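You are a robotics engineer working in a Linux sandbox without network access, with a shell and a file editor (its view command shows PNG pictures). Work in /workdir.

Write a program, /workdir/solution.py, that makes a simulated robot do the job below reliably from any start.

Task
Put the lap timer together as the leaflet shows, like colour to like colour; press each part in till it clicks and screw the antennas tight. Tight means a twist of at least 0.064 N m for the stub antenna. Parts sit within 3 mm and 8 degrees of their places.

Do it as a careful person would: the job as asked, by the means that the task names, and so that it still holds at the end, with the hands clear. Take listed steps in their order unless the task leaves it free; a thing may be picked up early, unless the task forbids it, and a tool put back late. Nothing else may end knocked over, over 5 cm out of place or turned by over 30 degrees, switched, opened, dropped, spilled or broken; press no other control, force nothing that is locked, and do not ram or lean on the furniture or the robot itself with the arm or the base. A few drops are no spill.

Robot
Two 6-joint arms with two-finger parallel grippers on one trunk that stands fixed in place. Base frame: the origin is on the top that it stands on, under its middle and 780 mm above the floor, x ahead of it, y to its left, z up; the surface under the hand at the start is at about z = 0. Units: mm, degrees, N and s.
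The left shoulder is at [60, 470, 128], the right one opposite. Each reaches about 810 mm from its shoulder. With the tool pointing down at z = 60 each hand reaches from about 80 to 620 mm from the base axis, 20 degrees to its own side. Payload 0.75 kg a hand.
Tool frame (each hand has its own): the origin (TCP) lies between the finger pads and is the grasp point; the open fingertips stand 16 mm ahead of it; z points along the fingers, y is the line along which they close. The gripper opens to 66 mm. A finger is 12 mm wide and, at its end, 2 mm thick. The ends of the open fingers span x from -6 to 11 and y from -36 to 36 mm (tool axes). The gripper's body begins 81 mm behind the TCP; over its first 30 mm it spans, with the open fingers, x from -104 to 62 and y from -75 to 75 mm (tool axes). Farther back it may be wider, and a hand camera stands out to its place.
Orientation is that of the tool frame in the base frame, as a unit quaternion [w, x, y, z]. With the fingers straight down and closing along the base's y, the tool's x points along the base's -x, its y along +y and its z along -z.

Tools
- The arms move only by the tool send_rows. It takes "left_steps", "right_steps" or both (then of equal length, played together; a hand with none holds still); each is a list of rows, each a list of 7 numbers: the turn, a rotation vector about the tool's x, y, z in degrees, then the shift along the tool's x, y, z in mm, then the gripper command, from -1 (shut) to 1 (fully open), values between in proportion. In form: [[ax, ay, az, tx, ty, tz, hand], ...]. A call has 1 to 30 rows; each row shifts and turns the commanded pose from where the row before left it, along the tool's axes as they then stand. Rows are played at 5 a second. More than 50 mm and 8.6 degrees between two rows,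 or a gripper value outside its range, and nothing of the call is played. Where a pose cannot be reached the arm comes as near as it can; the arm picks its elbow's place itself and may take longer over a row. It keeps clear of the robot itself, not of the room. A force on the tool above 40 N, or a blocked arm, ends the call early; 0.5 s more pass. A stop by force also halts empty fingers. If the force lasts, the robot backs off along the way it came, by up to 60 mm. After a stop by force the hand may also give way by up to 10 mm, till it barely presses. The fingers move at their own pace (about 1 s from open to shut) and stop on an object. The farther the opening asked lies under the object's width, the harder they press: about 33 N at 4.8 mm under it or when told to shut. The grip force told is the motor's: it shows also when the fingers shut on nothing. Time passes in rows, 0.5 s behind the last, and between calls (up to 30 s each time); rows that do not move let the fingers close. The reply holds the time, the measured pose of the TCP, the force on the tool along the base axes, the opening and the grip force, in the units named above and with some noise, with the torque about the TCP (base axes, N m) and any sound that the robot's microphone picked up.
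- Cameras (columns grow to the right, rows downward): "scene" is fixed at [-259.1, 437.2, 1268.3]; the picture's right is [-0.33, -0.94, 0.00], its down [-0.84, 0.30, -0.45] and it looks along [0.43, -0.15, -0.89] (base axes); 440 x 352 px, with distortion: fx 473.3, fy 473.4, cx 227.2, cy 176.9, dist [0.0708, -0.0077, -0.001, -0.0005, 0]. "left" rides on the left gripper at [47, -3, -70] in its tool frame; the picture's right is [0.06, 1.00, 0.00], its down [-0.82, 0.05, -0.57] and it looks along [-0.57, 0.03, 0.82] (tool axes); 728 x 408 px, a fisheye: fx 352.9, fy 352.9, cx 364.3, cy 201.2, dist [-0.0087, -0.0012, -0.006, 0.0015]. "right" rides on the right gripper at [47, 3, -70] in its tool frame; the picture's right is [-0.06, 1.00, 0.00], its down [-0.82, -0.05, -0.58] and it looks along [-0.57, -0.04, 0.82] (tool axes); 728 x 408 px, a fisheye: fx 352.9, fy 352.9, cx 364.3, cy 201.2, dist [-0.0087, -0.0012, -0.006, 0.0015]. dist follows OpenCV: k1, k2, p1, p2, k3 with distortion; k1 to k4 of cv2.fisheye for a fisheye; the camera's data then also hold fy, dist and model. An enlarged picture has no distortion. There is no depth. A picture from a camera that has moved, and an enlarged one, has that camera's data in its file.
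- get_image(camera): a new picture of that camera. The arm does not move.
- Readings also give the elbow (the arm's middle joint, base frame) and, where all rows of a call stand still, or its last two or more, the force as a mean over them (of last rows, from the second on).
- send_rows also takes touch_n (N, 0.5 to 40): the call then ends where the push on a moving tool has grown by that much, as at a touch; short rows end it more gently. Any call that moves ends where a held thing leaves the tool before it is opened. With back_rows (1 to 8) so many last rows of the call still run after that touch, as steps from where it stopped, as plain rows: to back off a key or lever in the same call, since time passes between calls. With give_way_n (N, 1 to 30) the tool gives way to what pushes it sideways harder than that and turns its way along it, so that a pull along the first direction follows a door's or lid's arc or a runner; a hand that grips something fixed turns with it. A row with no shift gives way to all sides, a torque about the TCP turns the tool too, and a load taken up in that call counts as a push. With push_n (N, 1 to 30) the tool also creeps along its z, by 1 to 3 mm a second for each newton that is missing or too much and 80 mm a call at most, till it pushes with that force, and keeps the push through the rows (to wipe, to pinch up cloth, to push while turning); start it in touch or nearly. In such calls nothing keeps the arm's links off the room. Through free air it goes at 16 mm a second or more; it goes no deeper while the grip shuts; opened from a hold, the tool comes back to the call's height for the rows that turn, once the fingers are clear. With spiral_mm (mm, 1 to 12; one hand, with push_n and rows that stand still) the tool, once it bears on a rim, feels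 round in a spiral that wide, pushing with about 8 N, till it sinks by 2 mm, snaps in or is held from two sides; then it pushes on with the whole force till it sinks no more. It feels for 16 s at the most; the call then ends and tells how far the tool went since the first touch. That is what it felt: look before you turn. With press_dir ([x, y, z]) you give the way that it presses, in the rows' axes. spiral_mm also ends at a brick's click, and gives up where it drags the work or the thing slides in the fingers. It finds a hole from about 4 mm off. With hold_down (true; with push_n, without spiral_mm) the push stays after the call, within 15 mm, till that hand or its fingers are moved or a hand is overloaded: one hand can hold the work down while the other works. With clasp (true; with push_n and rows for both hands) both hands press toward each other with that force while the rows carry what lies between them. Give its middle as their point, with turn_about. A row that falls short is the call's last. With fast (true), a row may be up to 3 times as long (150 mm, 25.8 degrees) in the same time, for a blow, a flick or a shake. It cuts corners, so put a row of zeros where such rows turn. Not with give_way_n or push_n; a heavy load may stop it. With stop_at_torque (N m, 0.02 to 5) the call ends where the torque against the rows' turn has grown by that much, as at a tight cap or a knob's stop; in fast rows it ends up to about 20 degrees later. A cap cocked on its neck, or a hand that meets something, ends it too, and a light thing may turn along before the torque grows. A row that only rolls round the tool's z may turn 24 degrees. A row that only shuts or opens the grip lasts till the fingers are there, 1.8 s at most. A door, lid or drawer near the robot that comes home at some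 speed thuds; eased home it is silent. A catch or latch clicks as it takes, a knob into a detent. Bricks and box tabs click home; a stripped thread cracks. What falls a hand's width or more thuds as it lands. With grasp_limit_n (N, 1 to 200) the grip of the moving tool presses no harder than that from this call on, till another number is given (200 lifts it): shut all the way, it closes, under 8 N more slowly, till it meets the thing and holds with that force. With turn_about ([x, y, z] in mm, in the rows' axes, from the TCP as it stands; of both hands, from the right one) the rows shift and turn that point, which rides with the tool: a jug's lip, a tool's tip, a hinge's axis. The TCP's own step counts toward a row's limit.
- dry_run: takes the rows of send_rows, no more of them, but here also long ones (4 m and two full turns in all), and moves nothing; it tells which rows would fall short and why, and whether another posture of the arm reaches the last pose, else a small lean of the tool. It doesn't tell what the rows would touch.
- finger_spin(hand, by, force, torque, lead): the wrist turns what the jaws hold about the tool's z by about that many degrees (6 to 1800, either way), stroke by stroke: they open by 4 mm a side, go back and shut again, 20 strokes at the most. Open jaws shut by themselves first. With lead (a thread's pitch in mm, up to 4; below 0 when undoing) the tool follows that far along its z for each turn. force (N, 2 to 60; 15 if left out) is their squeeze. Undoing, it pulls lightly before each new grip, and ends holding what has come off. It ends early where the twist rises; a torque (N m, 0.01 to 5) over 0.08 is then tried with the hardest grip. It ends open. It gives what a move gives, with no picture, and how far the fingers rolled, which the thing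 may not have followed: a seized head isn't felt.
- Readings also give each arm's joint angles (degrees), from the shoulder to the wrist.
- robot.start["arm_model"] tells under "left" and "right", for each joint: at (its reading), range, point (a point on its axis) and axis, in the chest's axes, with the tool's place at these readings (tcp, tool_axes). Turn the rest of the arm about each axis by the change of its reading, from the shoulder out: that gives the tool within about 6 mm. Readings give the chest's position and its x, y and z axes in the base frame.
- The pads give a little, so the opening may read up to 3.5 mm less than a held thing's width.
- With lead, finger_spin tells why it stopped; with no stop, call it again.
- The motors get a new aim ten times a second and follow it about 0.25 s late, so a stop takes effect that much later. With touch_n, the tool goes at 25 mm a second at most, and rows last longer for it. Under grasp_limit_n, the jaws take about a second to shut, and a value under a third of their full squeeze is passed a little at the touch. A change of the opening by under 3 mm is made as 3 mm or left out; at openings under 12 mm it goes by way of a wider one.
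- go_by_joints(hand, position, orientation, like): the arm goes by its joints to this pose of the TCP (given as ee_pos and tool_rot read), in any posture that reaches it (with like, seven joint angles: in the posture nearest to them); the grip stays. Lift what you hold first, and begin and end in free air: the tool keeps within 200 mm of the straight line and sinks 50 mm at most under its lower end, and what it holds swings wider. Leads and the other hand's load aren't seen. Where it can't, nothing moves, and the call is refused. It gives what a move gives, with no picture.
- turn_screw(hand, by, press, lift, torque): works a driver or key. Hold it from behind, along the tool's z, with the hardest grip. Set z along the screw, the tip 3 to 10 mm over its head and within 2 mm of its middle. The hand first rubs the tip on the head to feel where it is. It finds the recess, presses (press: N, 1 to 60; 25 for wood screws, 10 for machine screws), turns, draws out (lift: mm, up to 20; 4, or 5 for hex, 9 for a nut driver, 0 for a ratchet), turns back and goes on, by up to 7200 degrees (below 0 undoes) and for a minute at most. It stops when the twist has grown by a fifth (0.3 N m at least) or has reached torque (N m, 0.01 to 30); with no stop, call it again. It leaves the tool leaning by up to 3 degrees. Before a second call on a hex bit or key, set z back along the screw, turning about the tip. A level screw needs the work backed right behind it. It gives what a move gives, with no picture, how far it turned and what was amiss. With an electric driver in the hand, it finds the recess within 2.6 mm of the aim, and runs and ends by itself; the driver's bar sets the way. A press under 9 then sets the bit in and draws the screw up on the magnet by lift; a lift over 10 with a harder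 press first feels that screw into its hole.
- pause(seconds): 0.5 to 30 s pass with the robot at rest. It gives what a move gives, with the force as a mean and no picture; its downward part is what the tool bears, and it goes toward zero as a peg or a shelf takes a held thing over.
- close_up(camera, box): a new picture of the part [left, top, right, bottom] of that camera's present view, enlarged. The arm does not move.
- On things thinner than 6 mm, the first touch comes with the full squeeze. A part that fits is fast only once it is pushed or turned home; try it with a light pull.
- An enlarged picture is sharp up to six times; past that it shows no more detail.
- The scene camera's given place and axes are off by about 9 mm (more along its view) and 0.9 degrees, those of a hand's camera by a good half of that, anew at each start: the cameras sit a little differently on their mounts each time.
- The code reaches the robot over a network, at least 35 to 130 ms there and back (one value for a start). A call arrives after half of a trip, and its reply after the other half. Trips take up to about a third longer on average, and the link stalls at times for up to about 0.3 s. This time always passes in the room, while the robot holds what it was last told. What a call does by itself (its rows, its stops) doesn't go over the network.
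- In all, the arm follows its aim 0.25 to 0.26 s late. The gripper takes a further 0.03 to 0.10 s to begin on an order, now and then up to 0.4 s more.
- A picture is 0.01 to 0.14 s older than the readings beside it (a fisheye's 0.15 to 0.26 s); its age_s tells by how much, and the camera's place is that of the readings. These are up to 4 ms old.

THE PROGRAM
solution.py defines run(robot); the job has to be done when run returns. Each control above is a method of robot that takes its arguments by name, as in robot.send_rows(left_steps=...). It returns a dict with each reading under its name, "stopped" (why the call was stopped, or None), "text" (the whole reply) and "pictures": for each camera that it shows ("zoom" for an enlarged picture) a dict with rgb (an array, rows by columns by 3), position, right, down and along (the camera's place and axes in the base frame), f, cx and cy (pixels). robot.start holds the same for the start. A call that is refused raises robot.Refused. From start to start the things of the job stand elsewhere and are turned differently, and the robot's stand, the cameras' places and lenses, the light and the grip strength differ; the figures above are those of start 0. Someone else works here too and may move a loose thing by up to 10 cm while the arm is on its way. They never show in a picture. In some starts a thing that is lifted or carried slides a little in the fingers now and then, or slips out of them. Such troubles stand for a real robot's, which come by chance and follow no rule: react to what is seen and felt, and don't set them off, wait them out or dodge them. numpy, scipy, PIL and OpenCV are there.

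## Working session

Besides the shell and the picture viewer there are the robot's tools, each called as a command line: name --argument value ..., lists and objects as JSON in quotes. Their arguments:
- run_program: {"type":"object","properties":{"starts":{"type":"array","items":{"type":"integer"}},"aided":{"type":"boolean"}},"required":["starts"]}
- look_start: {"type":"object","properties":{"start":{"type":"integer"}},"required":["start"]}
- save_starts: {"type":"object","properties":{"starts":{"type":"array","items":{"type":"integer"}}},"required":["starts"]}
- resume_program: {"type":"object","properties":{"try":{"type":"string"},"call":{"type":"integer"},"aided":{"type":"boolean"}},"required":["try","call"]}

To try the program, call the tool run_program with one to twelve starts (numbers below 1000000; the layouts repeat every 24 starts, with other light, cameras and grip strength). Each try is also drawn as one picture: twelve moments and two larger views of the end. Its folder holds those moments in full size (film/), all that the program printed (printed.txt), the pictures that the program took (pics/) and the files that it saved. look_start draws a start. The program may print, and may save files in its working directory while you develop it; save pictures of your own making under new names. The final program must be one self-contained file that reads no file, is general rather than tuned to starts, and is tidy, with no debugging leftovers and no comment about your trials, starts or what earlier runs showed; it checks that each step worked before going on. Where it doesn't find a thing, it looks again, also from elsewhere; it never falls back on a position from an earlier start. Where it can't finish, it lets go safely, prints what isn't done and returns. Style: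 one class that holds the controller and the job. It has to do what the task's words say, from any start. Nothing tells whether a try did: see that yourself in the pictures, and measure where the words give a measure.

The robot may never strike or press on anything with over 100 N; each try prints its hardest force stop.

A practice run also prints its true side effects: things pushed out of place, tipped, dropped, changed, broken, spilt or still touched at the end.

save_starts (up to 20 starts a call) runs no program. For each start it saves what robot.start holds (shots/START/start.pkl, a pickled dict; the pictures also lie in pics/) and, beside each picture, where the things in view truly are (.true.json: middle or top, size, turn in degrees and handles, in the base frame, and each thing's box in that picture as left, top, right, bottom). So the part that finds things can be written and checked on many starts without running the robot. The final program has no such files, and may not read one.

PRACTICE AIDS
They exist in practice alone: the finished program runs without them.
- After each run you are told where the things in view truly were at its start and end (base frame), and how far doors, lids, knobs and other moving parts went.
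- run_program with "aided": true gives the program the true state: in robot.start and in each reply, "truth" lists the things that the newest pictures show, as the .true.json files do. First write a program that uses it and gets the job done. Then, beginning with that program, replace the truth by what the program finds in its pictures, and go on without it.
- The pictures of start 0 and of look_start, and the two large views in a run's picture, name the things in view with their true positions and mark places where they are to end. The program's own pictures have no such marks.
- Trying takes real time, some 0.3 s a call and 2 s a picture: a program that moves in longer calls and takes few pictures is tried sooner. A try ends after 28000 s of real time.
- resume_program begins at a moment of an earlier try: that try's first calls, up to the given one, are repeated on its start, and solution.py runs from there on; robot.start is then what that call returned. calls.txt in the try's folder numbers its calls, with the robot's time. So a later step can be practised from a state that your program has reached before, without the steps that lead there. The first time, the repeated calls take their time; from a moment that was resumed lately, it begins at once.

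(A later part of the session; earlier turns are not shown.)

```bash
cd /workdir/dev; cat p1_vision.py
```

```text
"""Puts the lap timer together with the left arm, guided by its hand camera.

Every thing is described by a few convex solids. Their outlines are fitted to the edges in the hand camera's
pictures, which gives the fingers, the part and its place in one and the same picture, whatever the arm's own errors.
"""
from functools import lru_cache
from itertools import product
from types import SimpleNamespace

import cv2
import numpy as np
from numpy.linalg import inv, norm
from scipy.spatial import ConvexHull
from scipy.spatial.transform import Rotation

COLOURS = dict(red=(165, 40, 38), yellow=(195, 155, 35), green=(50, 130, 60), blue=(42, 72, 150),
               white=(190, 185, 180), grey=(105, 105, 106), board=(36, 48, 38), black=(30, 28, 27),
               hole=(22, 20, 18), gold=(165, 125, 50), wood=(140, 116, 88), rack=(122, 94, 58),
               silver=(165, 152, 138), pcb=(36, 92, 54), purple=(112, 55, 150), orange=(175, 72, 28),
               cream=(160, 152, 142), brass=(85, 62, 25), vent=(8, 8, 8))
OPPONENT = np.array([[0.35, 0.35, 0.35], [0.71, -0.71, 0.0], [0.41, 0.41, -0.82]], np.float32)
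NEAR, WIDE = [174, 0, 554, 380], [64, 0, 664, 408]
DOWN = np.diag([-1.0, 1.0, -1.0, 1.0])
UP = np.array([0.0, 0.0, 1.0])


# Geometry

def frame(position=(0, 0, 0), turn=(0, 0, 0)):
    """A 4 x 4 pose from a position and a rotation vector in degrees or a rotation matrix."""
    pose = np.eye(4)
    turn = np.asarray(turn, float)
    pose[:3, :3] = turn if turn.ndim == 2 else Rotation.from_rotvec(turn, degrees=True).as_matrix()
    pose[:3, 3] = position
    return pose


def twist(pose):
    """Position and rotation vector (degrees) of a pose, as six numbers."""
    return np.r_[pose[:3, 3], Rotation.from_matrix(pose[:3, :3]).as_rotvec(degrees=True)]


def apply(pose, points):
    return np.asarray(points, float) @ pose[:3, :3].T + pose[:3, 3]


def unit(vectors):
    return vectors / (norm(vectors, axis=-1, keepdims=True) + 1e-12)


def angle(first, second):
    return np.degrees(np.arccos(np.clip((unit(first) * unit(second)).sum(-1), -1, 1)))


def wrap(degrees):
    return (degrees + 180) % 360 - 180


def spin(degrees):
    return frame(turn=(0, 0, degrees))


def lifted(pose, height):
    return frame((0, 0, height)) @ pose


def backed(pose, distance):
    return pose @ frame((0, 0, -distance))


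def gap(goal, pose):
    """The shift and the turn, in base axes, from one pose to another."""
    return np.r_[goal[:3, 3] - pose[:3, 3], twist(goal @ inv(pose))[3:]]


def shifted(pose, change):
    """A pose after a shift and a turn about its own origin, both in base axes."""
    return frame(pose[:3, 3] + change[:3], (frame(turn=change[3:]) @ pose)[:3, :3])


def plumb(axis):
    """The shortest turn, as a rotation vector in degrees, from straight up to an axis."""
    return unit(np.cross(UP, axis)) * angle(UP, axis)


def heading(pose):
    """The turn about the vertical that is left when a pose's z is set upright."""
    return twist(frame(turn=-plumb(pose[:3, 2])) @ pose)[5]


def leeway(pose, pivot, deviations):
    """Covariance, in a pose's own axes, of shifts along and turns about the axes of a pivot pose."""
    pivot = inv(pose) @ pivot
    axes = pivot[:3, :3]
    lever = np.block([[axes, np.radians(np.cross(pivot[:3, 3], axes.T)).T], [np.zeros((3, 3)), axes]]) * deviations
    return lever @ lever.T


def block(x, y, size_x, size_y, bottom, top, corner=0.0, bevel=0.0):
    """Corner points of an upright box with rounded corners and a bevelled top."""
    angles = np.radians([0, 30, 60, 90] if corner > 2 else [0, 90] if corner else [45])
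    levels = [(bottom, 0), (top - bevel, 0), (top, bevel)] if bevel else [(bottom, 0), (top, 0)]
    return np.array([(x + i * (size_x / 2 - corner - inset + corner * np.cos(a)),
                      y + j * (size_y / 2 - corner - inset + corner * np.sin(a)), z)
                     for z, inset in levels for i in (-1, 1) for j in (-1, 1) for a in angles])


def lathe(x, y, profile, sides=24):
    """Points of an upright round body, from (radius, height) pairs."""
    angles = np.arange(sides) * 2 * np.pi / sides
    return np.array([(x + r * np.cos(a), y + r * np.sin(a), z) for r, z in profile for a in angles])


def moved(solids, pose):
    return [(apply(pose, points), colour, weight) for points, colour, weight in solids]


def shape(solids):
    """Edges and planes of convex solids, each given as (points, colour, weight of its outline in a fit)."""
    ends, normals, owner, planes, first, count = [], [], [], [], [], 0
    for index, (points, _, _) in enumerate(solids):
        hull = ConvexHull(points)
        faces = hull.equations
        for face, (corners, neighbours) in enumerate(zip(hull.simplices, hull.neighbors)):
            for k, other in enumerate(neighbours):
                if other > face and faces[face, :3] @ faces[other, :3] < 0.9999:
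                    ends.append((count + corners[k - 1], count + corners[k - 2]))
                    normals.append((faces[face, :3], faces[other, :3]))
                    owner.append(index)
        first.append(len(planes))
        planes.extend(np.unique(faces.round(5), axis=0))
        count += len(points)
    return SimpleNamespace(solids=solids, points=np.vstack([s[0] for s in solids]), ends=np.array(ends),
                           normals=np.array(normals), owner=np.array(owner), planes=np.array(planes, np.float32),
                           first=np.array(first), colours=np.array([COLOURS[s[1]] for s in solids], float),
                           weights=np.array([s[2] for s in solids], float))


def skin(model):
    """Points along a model's edges and, wider apart, on its faces."""
    def thinned(points, pitch):
        return points[np.unique((points / pitch).round(), axis=0, return_index=True)[1]]

    edges = [np.linspace(a, b, 2 + int(norm(b - a) / 9)) for a, b in model.points[model.ends]]
    faces = [np.linspace(np.linspace(a, b, 14), np.linspace(a, c, 14), 14).reshape(-1, 3)
             for points, _, _ in model.solids for a, b, c in points[ConvexHull(points).simplices]]
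    return np.vstack([thinned(np.vstack(edges), 2), thinned(np.vstack(faces), 14)])


def cast(model, pose, rays):
    """Distance to the first solid along each camera ray, and which solid that is."""
    back = inv(pose)
    slope = (rays @ back[:3, :3].T).astype(np.float32) @ model.planes[:, :3].T
    slope[np.abs(slope) < 1e-9] = 1e-9
    depth = -(model.planes[:, :3] @ back[:3, 3] + model.planes[:, 3]).astype(np.float32) / slope
    enter = np.maximum.reduceat(np.where(slope < 0, depth, -1e9), model.first, axis=1)
    leave = np.minimum.reduceat(np.where(slope > 0, depth, 1e9), model.first, axis=1)
    enter = np.where((enter < leave) & (enter > 0), enter, np.inf)
    return enter.min(1), enter.argmin(1)


# Pictures

def camera_pose(picture):
    axes = Rotation.from_matrix(np.array([picture[k] for k in ("right", "down", "along")]).T).as_matrix()
    return frame(picture["position"], axes)


def white_balance(rgb):
    """The gain for each colour channel that gives the desk, the warmer of the bright areas, its usual colour."""
    pixels = rgb.reshape(-1, 3).astype(float)
    pixels = pixels[pixels.sum(1) > 0.7 * np.percentile(pixels.sum(1), 70)]
    warmth = np.clip((pixels[:, 0] - pixels[:, 2]) / pixels.sum(1) * 700 + 50, 0, 255).astype(np.uint8)
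    return COLOURS["wood"] / np.median(pixels[warmth > cv2.threshold(warmth, 0, 1, cv2.THRESH_OTSU)[0]], axis=0)


def make_view(picture, gain):
    """An undistorted picture, ready for fitting."""
    rgb = cv2.GaussianBlur((picture["rgb"] * gain).astype(np.float32), (0, 0), 0.8)
    return SimpleNamespace(tones=rgb @ OPPONENT.T, hsv=cv2.cvtColor(rgb, cv2.COLOR_RGB2HSV), f=picture["f"],
                           centre=np.array([picture["cx"], picture["cy"]]), size=np.array(rgb.shape[1::-1]))


def project(view, points):
    return points[..., :2] / np.maximum(points[..., 2:], 1.0) * view.f + view.centre


def rays_of(view, pixels):
    flat = (np.asarray(pixels, float) - view.centre) / view.f
    return unit(np.concatenate([flat, np.ones_like(flat[..., :1])], -1))


def sample(image, pixels, border=cv2.BORDER_REPLICATE):
    pixels = pixels.astype(np.float32)
    return cv2.remap(image, pixels[..., 0], pixels[..., 1], cv2.INTER_LINEAR, borderMode=border)


def blobs(view, colour):
    """Middles and areas, in pixels, of the patches of a colour. Black is taken with and without its grey sheen."""
    hue, saturation, value = cv2.split(view.hsv)
    if colour == "black":
        masks, way = [value < 52, (value < 52) | (value < 85) & (saturation < 0.27)], cv2.MORPH_OPEN
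    else:
        wanted = cv2.cvtColor(np.float32([[COLOURS[colour]]]), cv2.COLOR_RGB2HSV)[0, 0, 0]
        width, least = (11, 0.58) if wanted < 70 else (26, 0.3)
        masks, way = [(np.abs(wrap(hue - wanted)) < width) & (saturation > least) & (value > 55)], cv2.MORPH_CLOSE
    patches = []
    for mask in masks:
        _, _, stats, middles = cv2.connectedComponentsWithStats(cv2.morphologyEx(mask.astype(np.uint8), way, np.ones((5, 5))))
        patches += [(middle, area) for middle, area in zip(middles[1:], stats[1:, cv2.CC_STAT_AREA])
                    if all(norm(middle - other) > 3 for other, _ in patches)]
    return patches


def paleness(view):
    """A picture that is 1 on paper and paint, -1 on wood and 0 on anything dark."""
    _, saturation, value = cv2.split(view.hsv)
    return np.clip((0.27 - saturation) * 15, -1, 1) * (value > 60)


def outline(view, model, pose, others, count=500):
    """Visible points of a model's outlines, with their direction and the change of colour across them."""
    eye = inv(pose)[:3, 3]
    a, b = model.points[model.ends[:, 0]], model.points[model.ends[:, 1]]
    facing = np.einsum("eki,ei->ek", model.normals, eye - a) > 0
    pa, pb = apply(pose, a), apply(pose, b)
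    ua, ub = project(view, pa), project(view, pb)
    keep = (facing[:, 0] != facing[:, 1]) & (model.weights[model.owner] > 0) & (pa[:, 2] > 15) & (pb[:, 2] > 15)
    keep &= (np.maximum(ua, ub) > 0).all(1) & (np.minimum(ua, ub) < view.size).all(1)
    length = np.where(keep, np.minimum(norm(ub - ua, axis=1), 800), 0)
    total = np.cumsum(length)
    marks = np.arange(1.0, total[-1], max(2.0, total[-1] / (2 * count)))
    edge = np.searchsorted(total, marks)
    part = ((total[edge] - marks) / length[edge])[:, None]
    points = a[edge] * (1 - part) + b[edge] * part
    pixels = project(view, apply(pose, points))
    out = unit(ub - ua)[edge] @ np.array([[0, 1], [-1, 0]])
    towards = project(view, apply(pose, points + 0.1 * model.normals[edge].sum(1))) - pixels
    out *= np.sign((out * towards).sum(1))[:, None]
    inside = ((pixels > 3) & (pixels < view.size - 4)).all(1)
    edge, points, pixels, out = (v[inside] for v in (edge, points, pixels, out))
    rays = rays_of(view, np.vstack([pixels - 1.2 * out, pixels + 2.0 * out]))
    depth, solid = cast(model, pose, rays)
    colour = np.where(np.isfinite(depth)[:, None], model.colours[solid], COLOURS["wood"])
    own = np.where(np.isfinite(depth), solid, -1)
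    for other, other_pose in others:
        other_depth, other_solid = cast(other, other_pose, rays)
        nearer = other_depth < depth
        depth[nearer], colour[nearer], own[nearer] = other_depth[nearer], other.colours[other_solid[nearer]], -1
    n, solid = len(edge), model.owner[edge]
    step = (colour[n:] - colour[:n]) @ OPPONENT.T
    seen = (own[:n] == solid) & (norm(step, axis=1) > 18) & (depth[n:] > norm(points - eye, axis=1) - 2.5)
    return SimpleNamespace(points=points[seen], out=out[seen], step=step[seen], solid=solid[seen], edge=edge[seen],
                           weight=model.weights[solid[seen]], light=(colour[n:] + colour[:n])[seen] @ OPPONENT[0] / 2)


def response(change, step):
    """How well changes of colour agree with the expected steps: about 1 for a full match."""
    size = norm(step, axis=1)[:, None]
    along = np.einsum("nki,ni->nk", change, step) / size
    aside = np.sqrt(np.maximum((change ** 2).sum(2) - along ** 2, 0))
    return (along - 0.5 * aside) / (0.45 * size)


def match(view, marks, pixels, span):
    """For each outline point, the offset to the best edge within span pixels, and its strength."""
    offsets = np.arange(-span - 3, span + 4)
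    profile = sample(view.tones, pixels[:, None] + offsets[:, None] * marks.out[:, None])
    shade = np.clip(marks.light / (profile[..., 0].mean(1) + 1), 1, 2)
    strength = shade[:, None] * response(profile[:, 4:] - profile[:, :-4], marks.step)
    left, mid, right = strength[:, :-2], strength[:, 1:-1], strength[:, 2:]
    peaks = np.where((mid >= left) & (mid > right), np.clip(mid, 0, 1.5), 0)
    best = (np.sqrt(peaks) * np.exp(-0.5 * (offsets[3:-3] / span) ** 2)).argmax(1)
    rows = np.arange(len(best))
    left, mid, right, peak = (v[rows, best] for v in (left, mid, right, peaks))
    fine = np.clip(0.5 * (left - right) / np.minimum(left - 2 * mid + right, -1e-6), -0.5, 0.5)
    return offsets[3:-3][best] + fine, np.clip((peak - 0.15) / 0.35, 0, 1)


def best_shift(view, marks, pixels, span):
    """The shift in the picture that lays an outline best on the picture's edges."""
    stride = max(1, len(pixels) // 200)
    pixels, out, step = pixels[::stride], marks.out[::stride], marks.step[::stride]
    pitch = max(2.0, span / 20)
    line = np.arange(-span, span + 1, pitch)
    shifts = np.stack(np.meshgrid(line, line), -1).reshape(-1, 2)
    soft = cv2.GaussianBlur(view.tones, (0, 0), 0.5 * pitch)
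    spots = pixels[:, None] + shifts
    change = sample(soft, spots + pitch * out[:, None]) - sample(soft, spots - pitch * out[:, None])
    score = marks.weight[::stride] @ np.clip(response(change, step), 0, 1)
    return shifts[(score * (1 - 0.1 * (shifts ** 2).sum(1) / span ** 2)).argmax()]


def slopes(view, pose, points):
    """Pixel motion of model points for a shift (mm) and a turn (degrees) in the model's own axes."""
    seen = apply(pose, points)
    lens = np.zeros((len(points), 2, 3))
    lens[:, 0, 0] = lens[:, 1, 1] = view.f / seen[:, 2]
    lens[:, :, 2] = -view.f * seen[:, :2] / seen[:, 2:] ** 2
    lens = lens @ pose[:3, :3]
    return np.concatenate([lens, np.radians(np.cross(points[:, None], lens))], 2)


def fit(view, model, guess, spread, others=(), search=0, spans=(12, 8, 5, 3, 3, 3)):
    """Fit a model's pose in the camera to the picture's edges.

    spread is the covariance of the guess in the model's own axes, others are (model, pose) pairs that hide it or
    lie behind it, and search is how many pixels the guess may be off. The score is the matched share of the outline.
    """
    prior, pose = inv(spread), guess
    for turn, span in enumerate(((search,) if search else ()) + tuple(spans)):
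        if turn < 3 or turn == len(spans) - 2:
            marks = outline(view, model, pose, others)
        if len(marks.points) < 15:
            return SimpleNamespace(pose=guess, score=0.0, count=0)
        pixels = project(view, apply(pose, marks.points))
        if search and turn == 0:
            offset = marks.out @ best_shift(view, marks, pixels, span)
            strength, span = np.ones(len(offset)), 1e3
        else:
            offset, strength = match(view, marks, pixels, span)
        goal = (pixels * marks.out).sum(1) + offset
        for _ in range(3):
            miss = goal - (project(view, apply(pose, marks.points)) * marks.out).sum(1)
            rows = np.einsum("ni,nij->nj", marks.out, slopes(view, pose, marks.points))
            noise = 1.5 + 0.5 * min(span, 12)
            weight = marks.weight * strength / (1 + (miss / (0.3 * span)) ** 2) / noise ** 2
            change = np.linalg.solve(rows.T @ (rows * weight[:, None]) + prior,
                                     rows.T @ (weight * miss) - prior @ twist(inv(guess) @ pose))
            pose = pose @ frame(change[:3], change[3:])
    close = np.abs(miss) < 1 + 0.2 * view.f / apply(pose, marks.points)[:, 2]
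    score = np.average(strength * close, weights=marks.weight)
    return SimpleNamespace(pose=pose, score=score, count=len(miss))


def merit(found):
    """Ranks fits of one thing: a good match counts, and so does a long visible outline."""
    return found.score * found.count ** 0.5
```

```bash
cd /workdir/dev; cat p2_models.py
```

```text
# The hand and the things of the job

SLOTS = dict(red=57, yellow=19, green=-19, blue=-57)
RACK_SLOTS = dict(yellow=69, blue=23, red=-23, green=-69)
POSTS = ((66, 69), (22, 23), (-22, -23), (-66, -69))
HOLDERS = (39, -39)
PITCHES = (0, 12, -12, 24, -24, 35, -35, 45, -45)


def finger_solids(width):
    """The two fingers, in the tool's frame; only their ends count in a fit."""
    tip = [(x, y, 16) for x in (8.9, -1.1) for y in (-0.1, 1.6)]
    middle = [(x, y, -20) for x in (16, -14.1) for y in (3.5, 17.8)]
    root = [(x, y, z) for x in (24, -26) for y in (7, 29) for z in (-52, -73)]
    return [(np.array([(x, side * (width / 2 + y), z) for x, y, z in points]), "black", weight)
            for side in (-1, 1) for points, weight in ((tip + middle, 1), (middle + root, 0))]


@lru_cache
def hand_points(width):
    """Points on the whole hand, in the tool's frame."""
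    body = (block(-2, 0, 66, 152, -110, -73), block(51, 0, 22, 44, -92, -70), block(-75, 0, 80, 44, -143, -97))
    return skin(shape(finger_solids(width) + [(points, "black", 0) for points in body]))


def thing(name, solids, key=None, rests=(((0, 0, 0), 360),), **details):
    """A thing with its pose on what carries it (on; None is the desk).

    key is the colour, middle and area of a patch to spot it by; rests are the turns in which it can lie,
    each with the span of headings that look different; a round thing has an axis. A part is looked at from its
    stations and then goes in along its path; both count from the mouth of its seat, which lies by entry above the seat.
    """
    model = shape(solids)
    rests = [(lifted(frame(turn=turn), -apply(frame(turn=turn), model.points)[:, 2].min()), span) for turn, span in rests]
    usual = dict(name=name, model=model, key=key, rests=rests, pose=None, on=None, last_seen=None, cradle=None, tried=[],
                 axis=None, box=NEAR, stations=((0, 0, 30), (0, 0, 14), (0, 0, 7)), path=(frame((0, 0, 1.5)), frame((0, 0, -3.5))),
                 feet=[(0, 0, 0)], rock=4, threaded=False, done=False)
    return SimpleNamespace(**{**usual, **details})


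def grips(pinch, depth, opening, yaw=0, pitches=PITCHES, shifts=(0,), rolls=(0,), along=1.0, cost=0.0):
    """Ways to pinch a part at a point: the tool's pose in the part's frame before and after the fingers shut."""
    def tool(flip, pitch, shift, roll):
        return frame(pinch, (0, 0, yaw + flip)) @ DOWN @ frame(turn=(roll, pitch, 0)) @ frame((-along, shift, -depth))
    return [SimpleNamespace(open=tool(flip, pitch, shift, roll), shut=tool(flip, pitch, 0, 0),
                            opening=min(66, opening + 2 * abs(shift)),
                            cost=cost + 0.05 * pitch ** 2 + 0.05 * shift ** 2 + 0.3 * roll ** 2)
            for flip, pitch, shift, roll in product((0, 180), pitches, shifts, rolls)]


def timer_base():
    """The base has its origin on the desk under its middle, and x towards the antenna posts."""
    solids = [(block(0.5, 0, 148.6, 172, 3, 10, 5, 0.85), "grey", 0.3),
              (block(59.4, 0, 30.8, 172, 10, 26.8, 5, 0.85), "grey", 0.5),
              (block(-17.3, 0, 104, 163, 10, 12.9), "board", 0),
              (block(-14.6, 27, 10.1, 58.6, 12.9, 20.35, 0.4, 0.4), "white", 1),
              (block(-14.6, 19, 3.45, 36.5, 20.33, 20.37), "hole", 1),
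              (block(-14.6, 47, 3.45, 12.5, 20.33, 20.37), "hole", 1),
              (lathe(-13.6, -51, [(10, 12.9), (10, 19.25)]), "white", 1),
              (lathe(-13.6, -51, [(4.35, 19.23), (4.35, 19.27)]), "hole", 1)]
    solids += [(block(x, 0, 3, 166, 10, 16.5), "grey", 0) for x in (-69.8, 35.2)]
    solids += [(block(-17.3, y, 108, 3, 10, 16.5), "grey", 0) for y in (-81.5, 81.5)]
    for colour, y in SLOTS.items():
        solids += [(block(18.4, y, 10.1, 24.5, 12.9, 20.35, 0.4, 0.4), colour, 1),
                   (block(18.4, y, 3.48, 18.5, 20.33, 20.37), "hole", 1)]
    for y, _ in POSTS:
        solids += [(lathe(62.45, y, [(4.7, 26.8), (4.7, 28.45)], 12), "gold", 0.5),
                   (lathe(62.45, y, [(3, 28.45), (3, 35), (2, 36)], 12), "gold", 1)]
    for y in HOLDERS:
        solids += [(block(-51.5, y, 24.8, 71.8, 12.9, 14.55), "black", 0),
                   (block(-51.5, y - 34.5, 24.8, 2.8, 14.55, 28.65, 0.4, 0.4), "red", 1),
                   (block(-51.5, y + 34.5, 24.8, 2.8, 14.55, 28.65), "black", 0)]
        solids += [(block(-51.5, y + at, a, b, 14.55, 14.6), "white", 1)
                   for at, a, b in ((-13.85, 1.8, 8.5), (-13.85, 8.5, 1.8), (14.05, 1.8, 10))]
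    base = thing("base", solids, ("blue", (18.4, SLOTS["blue"], 19), 300))
    base.rests = [(frame(), 360)]
    return base


def parts_rack():
    holes = [lathe(79.5, y, [(6.9, 13.98), (6.9, 14.02)]) for _, y in POSTS] + [block(-32, 42, 4, 54, 13.98, 14.02)]
    holes += [block(-79, y, 4, 19.3, 13.98, 14.02) for y in RACK_SLOTS.values()]
    return thing("rack", [(block(0, 0, 199.7, 189.8, 0, 14, 6, 0.8), "rack", 0.2)] + [(hole, "hole", 0.6) for hole in holes])


def leaflet():
    """The standing leaflet has its origin under the middle of its front foot."""
    wedge = np.array([(x, y, z) for x, z in ((0, 0), (134, 265), (193, 0)) for y in (-210, 210)])
    return thing("leaflet", [(wedge, "white", 0)])


def wall():
    return thing("wall", [(block(100, 0, 200, 2400, 0, 900), "white", 0)])


def card(colour):
    """A receiver card; like the other upright parts, it has its origin at the end that goes in."""
    solids = [(np.vstack([block(0, 0, 8.7, 25.8, 31, 39, 1, 1), block(0, 0, 6.7, 23.8, 30, 31)]), colour, 0.35),
              (block(0, 0, 2.8, 25.7, 9, 30), colour, 1), (block(0, 0, 9, 19.6, 12.2, 29.4, 0.3, 0.3), "silver", 1),
              (block(0, 0, 2.8, 18, 0, 9), colour, 0.5)]
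    return thing(f"{colour} card", solids, (colour, (0, 0, 35), 300), [((0, 90, 0), 360), ((90, 0, 0), 360)],
                 turns=[spin(0), spin(180)], grips=grips((0, 0, 35), 8, 42), size=26,
                 seat=frame((18.4, SLOTS[colour], 11.35)), entry=9, push=18, cradle=frame((-79, RACK_SLOTS[colour], 5)))


def processor():
    solids = [(block(0, 0, 2.8, 57.7, 9, 37.7), "pcb", 1), (block(-2.9, 11, 5.75, 25.9, 12, 34.5), "black", 0.5),
              (block(-2, -16.1, 4, 15.5, 22, 34), "silver", 0.5),
              (block(0, -8, 2.8, 36, 0, 9), "gold", 0), (block(0, 20, 2.8, 12, 0, 9), "gold", 0)]
    return thing("processor", solids, ("pcb", (0, 0, 24), 1000), [((0, 90, 0), 360), ((0, -90, 0), 360)],
                 turns=[spin(0)], grips=grips((0, 0, 32), 9, 66), size=58,
                 seat=frame((-14.6, 27, 11.35)), entry=9, push=20, cradle=frame((-32, 42, 5)))


def beeper():
    """The beeper stands on its pin, leans or lies. It hardly shows against the board, so it is first held over the desk."""
    solids = [(lathe(0, 0, [(11, 9), (11, 21), (10.2, 22)]), "black", 1),
              (lathe(0, 0, [(3.2, 0), (4, 1), (4, 9)]), "black", 0.6), (lathe(0, 0, [(1.4, 21.98), (1.4, 22.02)], 12), "vent", 2.5)]
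    ways = grips((0, 0, 16), 10, 42, pitches=range(-108, 109, 12))
    ways += grips((0, 0, 16), 12, 31, pitches=range(-108, 109, 12), cost=25)
    return thing("beeper", solids, ("black", (0, 0, 15), 520), [((0, 0, 0), 1), ((0, 51, 0), 360), ((0, 90, 0), 360)],
                 axis=2, rock=1, stations=((0, -80, 40), (0, 0, 30), (0, 0, 14), (0, 0, 7)),
                 turns=[spin(a) for a in range(0, 360, 15)], grips=ways, size=22,
                 seat=frame((-13.6, -51, 10.25)), entry=9, push=20)


def cell(y):
    """A cell has its origin in its middle, and its red end towards -y. It is slid in aslant, against the black plate."""
    solids = moved([(lathe(0, 0, [(9, -22.3), (9, 31.8), (8.3, 32.5)]), "purple", 1),
                    (lathe(0, 0, [(8.2, -32.5), (9.1, -31.6), (9.1, -22.3)]), "red", 1)], frame(turn=(-90, 0, 0)))
    path = [frame((0, along, height), (tilt, 0, 0)) for along, height, tilt in ((-2, 5, -8), (-2, -0.5, -8), (4, -0.5, -8), (4, -6, 0))]
    ways = [way for at in (0, 13, -13, 25, -25) for depth, opening, cost in ((11, 40, 0), (13, 27, 25))
            for way in grips((0, at, 0), depth, opening, 90, cost=cost + 100 * abs(at))]
    return thing("cell", solids, ("purple", (0, 4.5, 0), 1000), axis=1, path=path, feet=[(0, -32, 0), (0, 32, 0)],
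                 turns=[frame(turn=(0, a, 0)) for a in range(-40, 41, 8)], grips=ways, size=18,
                 seat=frame((-51.5, y, 23.55)), entry=14, push=26)


def hood():
    """The hood hides the base from the camera, so it is first held to one side. It goes on corner first."""
    solids = [(block(0, 0, 114, 172, 0, 46.5, 4.2, 1.8), "cream", 1), (block(0, 0, 15, 63.4, 46.5, 64, 2.8, 1.8), "orange", 1)]
    solids += [(block(0, side * y, 58.5, 1.9, 46.48, 46.52), "hole", 1) for side in (-1, 1) for y in range(48, 73, 6)]
    ways = grips((0, 0, 57), 9, 40, 90, (0, 10, -10), (0, 10, -10, 19, -19), (0, 7, -7))
    path = [frame((out, out, height), (2, -3, 0)) for out, height in ((-2.5, 8), (-2.5, 1.2), (1.8, 1.2))] + [frame((1, 1, -4.5))]
    return thing("hood", solids, ("orange", (0, 0, 60), 1300), [((0, 0, 0), 180)], box=WIDE,
                 stations=((-85, 0, 52), (-2, 0, 50), (-2, 0, 22), (-3, 0, 7)), path=path,
                 turns=[spin(0), spin(180)], grips=ways, size=16, seat=frame((-17.3, 0, 10.5)), entry=6, push=28)


def antenna(y, rack_y):
    solids = [(lathe(0, 0, [(4.95, 34), (8.05, 38.5), (8.05, 65.8), (6.07, 70)]), "black", 1),
              (lathe(0, 0, [(5.25, 11.3), (4.95, 34)]), "black", 1), (lathe(0, 0, [(6.4, 0), (6.4, 10.8)]), "brass", 1),
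              (lathe(0, 0, [(6.4, 10.8), (6.1, 11.3)]), "gold", 0.5)]
    return thing("antenna", solids, ("black", (0, 0, 46), 700), [((0, 90, 0), 360), ((0, 0, 0), 1)], axis=2,
                 turns=[spin(a) for a in range(0, 360, 15)], grips=grips((0, 0, 60), 8, 34, along=0), size=16,
                 seat=frame((62.45, y, 28.2)), entry=7.8, threaded=True, cradle=frame((79.5, rack_y, 4.5)))
```

```bash
cd /workdir/dev; sed -n 1,430p p3_job.py
```

```text
# The job

JOINTS = [0, 1, 3, 4, 5, 6]
FRICTION = np.array([0.13, 0.45, 0.3, 0.1, 0.15, 0.08])
AIMS = ((0, 0), (0, 0), (0.6, 0), (-0.6, 0), (0, 0.6), (0, -0.6), (1.2, 0), (-1.2, 0))
PINCH, TIPS = frame((0, 0, 9)), frame((-4, 0, -16))
DETOUR, CRAMPED = 90, 400
SNUG = (0.4, 0.6, 0.4, 0.6, 0.7, 0.6)
SLIDES = ((0.93, 1.1, SNUG, (3, 5, 7, 9)), (0.75, 1.25, (0.6, 0.7, 1, 1.5, 5, 2), (-4, 0, 4, 8), (-4, 4)),
          (0.55, 1.25, (2, 0.7, 2, 1.5, 5, 2), (-6, 0, 7), range(-96, 97, 12), (25,)))
PARKED = frame((300, -420, 260)) @ DOWN
SURVEY = [frame(spot, (0, tilt, 0)) @ DOWN for spot, tilt in (((370, 400, 260), 10), ((220, 170, 250), 15),
                                                              ((350, 90, 260), 10), ((410, 130, 260), -15))]


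class LapTimerJob:
    """Controls the left arm and does the job. A step that goes wrong raises RuntimeError and is tried again."""

    def __init__(self, robot):
        self.robot, start = robot, robot.start
        self.arm = start["arm_model"]["left"]
        joints = np.array(self.arm["point"] + [self.arm["tcp"]])
        self.shoulder = joints[1] + start["chest position"]
        self.links = norm(np.diff(joints[[1, 3, 5, 7]], axis=0), axis=1)
        self.held, self.hold, self.grip, self.slack, self.clicked = None, None, 1.0, np.zeros(6), False
        self.take_readings(start)
        self.nominal_mount = self.mount = inv(self.read) @ camera_pose(start["pictures"]["left"])
        self.lean, self.rise, self.levels, self.gain = np.zeros(3), 0.0, [], None

        self.base, self.rack, self.hood = timer_base(), parts_rack(), hood()
        self.antennas = [antenna(*post) for post in POSTS]
        self.parts = [*map(card, SLOTS), processor(), beeper(), *map(cell, HOLDERS), self.hood, *self.antennas]
        for part in self.parts:
            if part.cradle is not None:
                part.on, part.pose = self.rack, part.cradle
        self.hand = SimpleNamespace()
        foot = [(lathe(*self.shoulder[:2], [(r, 0), (r, top)], 8), "black", 0) for r, top in ((110, 20), (70, 130))]
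        self.room = [thing("robot", foot + [(lathe(0, 0, [(70, 0), (70, 600)], 8), "grey", 0)], pose=frame())]

    # The arm

    def take_readings(self, reply):
        self.reply, self.width = reply, reply["left_width"]
        self.read = self.reading("left")

    def reading(self, side):
        turn = Rotation.from_quat(np.roll(self.reply[side + "_tool_rot"], -1))
        return frame(self.reply[side + "_ee_pos"], turn.as_matrix())

    def bearing(self, pose):
        return np.degrees(np.arctan2(pose[1, 3] - self.shoulder[1], pose[0, 3] - self.shoulder[0]))

    def levelled(self, pose, sign=1):
        """A pose as read, corrected for the lean and height that the pictures showed; sign -1 is the way back."""
        lean = frame(turn=sign * apply(spin(self.bearing(pose)), self.lean))
        return frame(pose[:3, 3] + sign * self.rise * UP, (lean @ pose)[:3, :3])

    @property
    def tool(self):
        return self.levelled(self.read)

    def jacobian(self):
        chain, columns = frame(self.reply["chest position"]), []
        for j in JOINTS:
            axis, point = np.array(self.arm["axis"][j]), np.array(self.arm["point"][j])
            now = chain[:3, :3] @ axis
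            columns.append(np.r_[np.radians(np.cross(now, self.read[:3, 3] - apply(chain, point))), now])
            turn = self.reply["left_joint angles"][j] - self.arm["at"][j]
            chain = chain @ frame(point) @ frame(turn=axis * turn) @ frame(-point)
        return np.array(columns).T

    def line(self, start, goal, step):
        """Poses along a straight line, with the wrist turned the way that stays inside its range."""
        ends = [np.r_[p[:3, 3], plumb(-p[:3, 2]), wrap(heading(p @ DOWN) - self.bearing(p))] for p in (start, goal)]
        count = max(1, int(np.ceil(norm(ends[1][:3] - ends[0][:3]) / step)))
        while True:
            poses = np.array([frame(v[:3], v[3:6]) @ spin(v[6] + self.bearing(frame(v[:3]))) @ DOWN
                              for v in np.linspace(*ends, count + 1)])
            turn = np.degrees(Rotation.from_matrix((inv(poses[:-1]) @ poses[1:])[:, :3, :3]).magnitude()).max()
            if turn < 8.5:
                return poses
            count = int(count * turn / 8.5) + 1

    def rows(self, poses):
        steps = [twist(inv(a) @ b).tolist() for a, b in zip(poses, poses[1:])]
        return [step[3:] + step[:3] + [self.grip] for step in steps]

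    def still(self, count):
        return [[0.0] * 6 + [self.grip]] * count

    def send(self, rows, **options):
        """Play rows; tells whether they all ran."""
        for first in range(0, len(rows), 30):
            self.take_readings(self.robot.send_rows(left_steps=rows[first:first + 30], **options))
            self.clicked = self.clicked or "snap" in self.reply["text"]
            if self.reply["stopped"]:
                self.slack[:] = 0
                return False
        return True

    def move(self, goal, step=40, hold=1, touching=False):
        """Go straight to a pose. On short ways each joint is first sent on by as much as friction holds it back."""
        start, goal, jacobian = self.read, self.levelled(goal, -1), self.jacobian()
        turns = np.linalg.solve(jacobian, gap(goal, start))
        way = np.clip(turns * np.maximum(norm(jacobian[:3], axis=0), 0.6) / 0.8, -1, 1) * (np.abs(turns).max() < 15)
        lead = np.abs(way) * (np.sign(way) * FRICTION - self.slack)
        begin, end = (shifted(pose, jacobian @ lead) for pose in (start, goal))
        ran = self.send(self.rows([start, *self.line(begin, end, step)]) + self.still(hold))
        self.check_grip()
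        if not ran:
            raise RuntimeError("the arm met something on its way")
        turns, left = (np.linalg.solve(self.jacobian(), gap(goal, pose)) for pose in (start, self.read))
        self.slack = self.slack + lead + left
        if not touching:
            followed = np.sign(turns) * (turns - left) > 0.08
            self.slack = np.where(followed, np.sign(turns) * FRICTION, np.clip(self.slack, -FRICTION, FRICTION))

    def bears(self):
        return self.reply["left_force"][2] > 13

    def settle(self, goal, within):
        """Creep up to a pose till the readings agree with it, or till the hand bears on something."""
        for _ in range(6):
            self.move(goal, 8)
            if norm(gap(goal, self.tool)[:3] * (1, 1, 0.5)) < within or self.bears():
                break

    def set_grip(self, width, force=200):
        self.grip = float(np.clip(width / 33 - 1, -1, 1))
        self.send(self.still(3), grasp_limit_n=force)

    def check_grip(self):
        part = self.held
        if part and self.reply["stopped"]:
            self.send(self.still(4))
        if part and self.width < part.size - 6:
            self.lose(part)
            raise RuntimeError(f"the {part.name} slipped out of the fingers")

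    def park_right_arm(self):
        start = self.reading("right")
        way = gap(PARKED, start)
        count = 1 + int(max(norm(way[:3]) / 45, norm(way[3:]) / 8))
        poses = [shifted(start, change) for change in np.linspace(0, way, count + 1)]
        self.take_readings(self.robot.send_rows(right_steps=self.rows(poses)[:30]))

    # What is where

    def pose_of(self, item):
        if item.on is None:
            return item.pose
        carrier = self.tool if item.on is self.hand else item.on.pose
        return None if carrier is None else carrier @ item.pose

    def put(self, item, pose, on=None):
        item.on = on
        item.pose = pose if on is None else inv(self.tool if on is self.hand else on.pose) @ pose
        self.held = next((part for part in self.parts if part.on is self.hand), None)

    def lose(self, item):
        item.last_seen = self.pose_of(item)
        self.put(item, None)

    def load(self, holder):
        return [part for part in self.parts if part.on is holder]

    def whole(self, item):
        """The model of a thing together with the parts that it holds."""
        load = [solid for part in self.load(item) for solid in moved(part.model.solids, part.pose)]
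        return shape(item.model.solids + load) if load else item.model

    def known(self, *but):
        items = [self.base, self.rack, *self.parts, *self.room]
        return [item for item in items if not any(item is other for other in but) and self.pose_of(item) is not None]

    # Keeping clear

    def posture(self, poses):
        """The elbow's and the wrist's place for tool poses, and a cost for nearing the ends of the joints' ranges."""
        upper, fore, hand = self.links
        axes = (self.levelled(poses[-1], -1) @ inv(poses[-1]))[:3, :3] @ poses[:, :3, :3]
        wrist = poses[:, :3, 3] - hand * axes[..., 2]
        reach = wrist - self.shoulder
        span = norm(reach, axis=1)
        sink = angle(reach, UP) - np.degrees(np.arccos(np.clip((upper ** 2 + span ** 2 - fore ** 2) / (2 * upper * span), -1, 1)))
        radians = np.radians(sink)[:, None]
        elbow = self.shoulder + upper * (unit(reach * (1, 1, 0)) * np.sin(radians) + UP * np.cos(radians))
        bend = angle(wrist - elbow, axes[..., 2])
        roll = angle(np.cross(wrist - elbow, axes[..., 2]), axes[..., 1])
        beyond = [span - upper - fore + 12, 3 * (sink - 75), 25 - bend, 3 * (bend - 118), 0.4 * (roll - 145),
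                  0.8 * (30 - reach @ (0.974, 0.225, 0))]
        return elbow, wrist, (np.maximum(beyond, 0) ** 2).sum(0) + 2e-4 * roll ** 2

    def crowding(self, poses, width, room, load=(), but=(), sag=0.0):
        """A cost for each tool pose: the arm, the hand or its load comes closer to something than room, or strains."""
        def penalty(intrusion):
            return np.maximum(intrusion, 0) ** 2 + 12 * np.maximum(intrusion - room + 1.5, 0) ** 2

        poses = np.array(poses)
        hand = hand_points(round(width))
        points = np.vstack([hand, np.reshape(load, (-1, 3))])
        elbow, wrist, cost = self.posture(poses)
        points = points @ poses[:, :3, :3].transpose(0, 2, 1) + poses[:, None, :3, 3]
        cost += np.maximum(55 - 0.5 * norm(points[:, :len(hand), :2] - self.shoulder[:2], axis=2).min(1), 0) ** 2
        points = np.concatenate([np.linspace(elbow, wrist, 6, axis=1), points], 1) - sag * UP
        margins = np.r_[90, [45] * 5, np.clip(-0.08 * hand[:, 2], 0, 8), np.zeros(len(load))] + room
        cost += penalty((margins - 2 - points[..., 2]).max(1))
        for item in self.known(self.held, *but):
            own = apply(inv(self.pose_of(item)), points)
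            doubt = 12 if item.name in ("leaflet", "wall") else 0
            low, high = item.model.points.min(0), item.model.points.max(0)
            pose_index, point_index = np.nonzero(np.maximum(low - own, own - high).max(2) < margins + doubt)
            sides = own[pose_index, point_index] @ item.model.planes[:, :3].T + item.model.planes[:, 3]
            distance = np.maximum.reduceat(sides, item.model.first, axis=1).min(1)
            intrusion = np.zeros(len(poses))
            np.maximum.at(intrusion, pose_index, margins[point_index] + doubt - distance)
            cost += penalty(intrusion)
        return cost

    def burden(self):
        return apply(self.held.pose, skin(self.held.model)) if self.held else ()

    def travel(self, goal):
        """Go up, across and down to a pose, by the lowest way that keeps clear of everything known if the arm sags."""
        def raised(pose, height):
            return lifted(pose, max(0.0, height - pose[2, 3]))

        start, width, load = self.tool, max(self.width, 33 * (self.grip + 1)), self.burden()
        middle = frame((270, 250, 0), (0, 0, heading(goal @ DOWN))) @ DOWN
        sag, best = min(18, 0.2 * norm(gap(goal, start))), None
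        for detour, height in product(([], [middle]), range(60, 261, 20)):
            stops = [raised(pose, height) for pose in (start, *detour, goal)]
            poses = np.vstack([self.line(a, b, 20) for a, b in zip(stops, stops[1:])])
            cost = norm(self.crowding(poses, width, 22, load, sag=sag)) + 0.1 * height + 30 * len(detour)
            if best is None or cost < best[0]:
                best = cost, stops
            if best[0] < 0.1 * height + 10:
                break
        for stop in best[1]:
            if min(norm(gap(stop, self.tool)), norm(gap(stop, goal))) > 4:
                self.move(stop, hold=0)
        self.move(goal, hold=2)
        self.recall_level()

    # Seeing

    def look(self, box=NEAR):
        picture = self.robot.close_up(camera="left", box=box)["pictures"]["zoom"]
        if self.gain is None:
            self.gain = white_balance(picture["rgb"])
        view = make_view(picture, self.gain)
        self.read = camera_pose(picture) @ inv(self.nominal_mount)
        view.camera, view.fingers = self.tool @ self.mount, shape(finger_solids(self.width))
        return view

    def calibrate_mount(self):
        """Find out how the camera sits on the hand, from the fingers in its picture."""
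        view, spread = self.look(), np.diag(np.square([5, 5, 5, 0.3, 0.3, 0.3]))
        tries = [fit(view, view.fingers, inv(self.nominal_mount @ frame((0, 0, depth))), spread, search=70)
                 for depth in range(-12, 13, 4)]
        found = fit(view, view.fingers, max(tries, key=lambda t: t.score).pose, spread)
        self.mount = inv(found.pose)
        return found.score > 0.75

    def backdrop(self, view, item):
        others = self.known(item, *self.load(item))
        return [(view.fingers, inv(self.mount))] + [(o.model, inv(view.camera) @ self.pose_of(o)) for o in others]

    def refit(self, view, part, pose, spread, search):
        """Fit a part near a pose in the base frame; a round part keeps its turn about its axis."""
        free = np.where(np.arange(-3, 3) == part.axis, 0.01, 1)
        found = fit(view, part.model, inv(view.camera) @ pose, spread * np.outer(free, free), self.backdrop(view, part), search)
        found.pose = view.camera @ found.pose
        return found

    def recall_level(self):
        """Take the lean and height last seen from about this pose; gives how many degrees that may be off."""
        def distance(level):
            return norm(level[0][:3, 3] - self.read[:3, 3]) + 0.6 * angle(level[0][:3, 0], self.read[:3, 0])

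        if not self.levels:
            return 4.0
        level = min(reversed(self.levels), key=lambda level: distance(level) // 60)
        self.lean, self.rise = level[1:]
        return 0.4 + 0.008 * distance(level)

    def level_on(self, view, holder, seen):
        """Take the pose in which the camera sees the base or the rack. They stand level, which levels the readings."""
        self.lean = self.lean - apply(spin(-self.bearing(self.read)), plumb((self.tool @ self.mount @ seen)[:3, 2]))
        self.rise -= (self.tool @ self.mount @ seen)[2, 3]
        self.levels.append((self.read, self.lean, self.rise))
        view.camera = self.tool @ self.mount
        pose = view.camera @ seen
        holder.pose = frame((*pose[:2, 3], 0), (0, 0, heading(pose)))

    def locate(self, view, holder, search):
        """Refresh the pose of the base or the rack; gives how well the picture agrees, 1 where it hardly shows them."""
        def refit(doubt, shift, search, height=0):
            spread = leeway(holder.pose, frame(self.tool[:3, 3]), doubt * np.array([0, 0, 2, 1, 1, 0]))
            spread += leeway(holder.pose, holder.pose, (shift, shift, 0.1, 0.05, 0.05, shift / 3))
            return fit(view, model, inv(view.camera) @ lifted(holder.pose, height), spread, backdrop, search)

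        doubt = self.recall_level()
        view.camera = self.tool @ self.mount
        model, backdrop = self.whole(holder), self.backdrop(view, holder)
        found = refit(doubt, 15 if search else 2, search)
        if found.count < 50:
            return 1.0
        if found.score < 0.6:
            others = [refit(doubt + 1.5, 15, search, height) for height in (-7, 0, 7)] if search else [refit(doubt, 5, 30)]
            found = max([found, *others], key=lambda f: (f.score - 0.08 * (f is not found)) * (f.count >= 50))
        if found.score > 0.4:
            self.level_on(view, holder, found.pose)
        return found.score

    def confirm(self, view, holder, search):
        """Refresh the pose of the base or the rack; tells whether it still stands about where it stood."""
        score = self.locate(view, holder, search)
        if score < (0.55 if search else 0.4):
            better, pose = self.seek(view, holder)
            if better > max(0.6, score + 0.1):
                if norm(gap(pose, holder.pose)) > 35:
                    return False
                self.level_on(view, holder, inv(view.camera) @ pose)
                return True
        return score > (0.4 if search else 0.25)

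    def guesses(self, view, item):
        """Poses that would put a thing's key patch on a patch of that colour that nothing known accounts for."""
        keys = [item.key] if item.key else []
        keys += [(part.key[0], apply(part.pose, part.key[1]), part.key[2]) for part in self.load(item)]
        eye, others = view.camera[:3, 3], self.known(item, *self.load(item))
        for colour, point, area in [key for key in keys if key[0] != "black"][::-1][:4] or keys[-1:]:
            taken = [apply(self.pose_of(o), o.key[1]) - eye for o in others if o.key and o.key[0] == colour]
            for middle, pixels in blobs(view, colour):
                ray = rays_of(view, middle)
                way = view.camera[:3, :3] @ ray
                if way[2] > -0.3 or any(norm(np.cross(way, spot)) < 16 for spot in taken):
                    continue
                heights = {o.name: eye[2] + way[2] * cast(o.model, inv(view.camera) @ self.pose_of(o), ray[None])[0][0]
                           for o in others}
                floor = max(0.0, *(heights.pop(name, 0.0) for name in ("base", "rack", "hood")))
                size = pixels * ((floor - eye[2]) / way[2] / view.f) ** 2 * ray[2] ** 3 / area
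                if max(heights.get(o.name, 0) for o in self.room) > 25 or not 0.2 < size < 3:
                    continue
                for rest, span in item.rests:
                    poses = [lifted(spin(yaw) @ rest, floor) for yaw in range(0, span, 12)]
                    spots = [apply(pose, point) for pose in poses]
                    yield [frame(eye + way * (spot[2] - eye[2]) / way[2] - spot) @ pose for pose, spot in zip(poses, spots)]

    def seek(self, view, item):
        """Search a whole picture for a thing; gives the best score and pose."""
        def refine(pose, others, spans):
            spread = leeway(pose, frame(pose[:3, 3]), (8, 8, 4, 3, 3, 6))
            return fit(view, model, inv(view.camera) @ pose, spread, others, spans=spans)

        model, backdrop, best = self.whole(item), self.backdrop(view, item), (0.0, None)
        for poses in self.guesses(view, item):
            rough = [refine(pose, backdrop[:1], (int(view.f / 25), 4)) for pose in poses]
            for found in sorted(rough, key=merit)[-2:]:
                found = refine(view.camera @ found.pose, backdrop, (12, 8, 5, 3, 3, 3))
                pose = view.camera @ found.pose
                score = found.score * min(1.0, found.count / (0.6 * len(outline(view, model, found.pose, ()).points) + 10))
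                if item.last_seen is not None:
                    score -= min(0.1, 0.001 * norm(pose[:3, 3] - item.last_seen[:3, 3]))
                if score > best[0]:
                    best = score, pose
            if best[0] > 0.7 and self.load(item):
                break
        return best

    def spot(self, view, item, least=0.6):
        score, pose = self.seek(view, item)
        if score < least:
            return False
        if item is self.base or item is self.rack:
            self.level_on(view, item, inv(view.camera) @ pose)
            self.locate(view, item, 0)
        else:
            self.put(item, pose)
        return True

    def add_pale_face(self, views, item, pale, wood, xs, ys, yaws):
        """Place a wall or the leaflet where its probe points best fall on pale and on wooden parts of the pictures."""
        probes, signs = np.array(pale + wood, float), np.r_[np.ones(len(pale)), -np.ones(len(wood))]
        spots, maps, scores = np.array(list(product(xs, ys, [0]))), [paleness(view) for view in views], []
        for yaw in yaws:
            points = spots[:, None] + apply(spin(yaw), probes)
            scores.append(sum(sample(image, project(view, apply(inv(view.camera), points)), cv2.BORDER_CONSTANT) @ signs
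                              for view, image in zip(views, maps)))
        turn, spot = np.unravel_index(np.argmax(scores), np.shape(scores))
        item.pose = frame(spots[spot], (0, 0, yaws[turn]))
        self.room.append(item)

    def map_room(self, views):
        offsets, along = (5, 12, 25), range(-300, 301, 30)
        face, desk = [(0, y, z) for y in along for z in offsets], [(-x, y, 0) for y in along for x in offsets]
        self.add_pale_face(views, wall(), face, desk, [350], range(580, 900, 3), range(86, 95))
        face = [(0.506 * z, y, z) for y in np.linspace(-205, 205, 11) for z in (3, 9, 30)]
        desk = [(-x, y, 0) for y in np.linspace(-205, 205, 11) for x in (4, 10, 18)]
        for side, z, offset in product((-1, 1), (4, 25, 50), (5, 14)):
            face.append((0.506 * z, side * (210 - offset), z))
            desk.append((0.506 * z, side * (210 + offset), z))
        self.add_pale_face(views, leaflet(), face, desk, range(340, 600, 5), range(0, 480, 8), range(-24, 25, 2))

    def overview(self):
        """A wide picture, levelled on the base and the rack where it shows them."""
        view = self.look(WIDE)
        for holder in (self.base, self.rack):
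            if holder.pose is None:
                self.spot(view, holder)
            else:
                self.locate(view, holder, 25)
        return view

    def survey(self):
        views, calibrated = [], False
        for pose in SURVEY:
            self.move(pose)
            calibrated = calibrated or self.calibrate_mount()
            views.append(self.overview())
        self.map_room(views)
        for part in self.parts:
            if part.pose is None:
                score, pose = max((self.seek(view, part) for view in views), key=lambda result: result[0])
                if score > 0.55:
                    self.put(part, pose)
```

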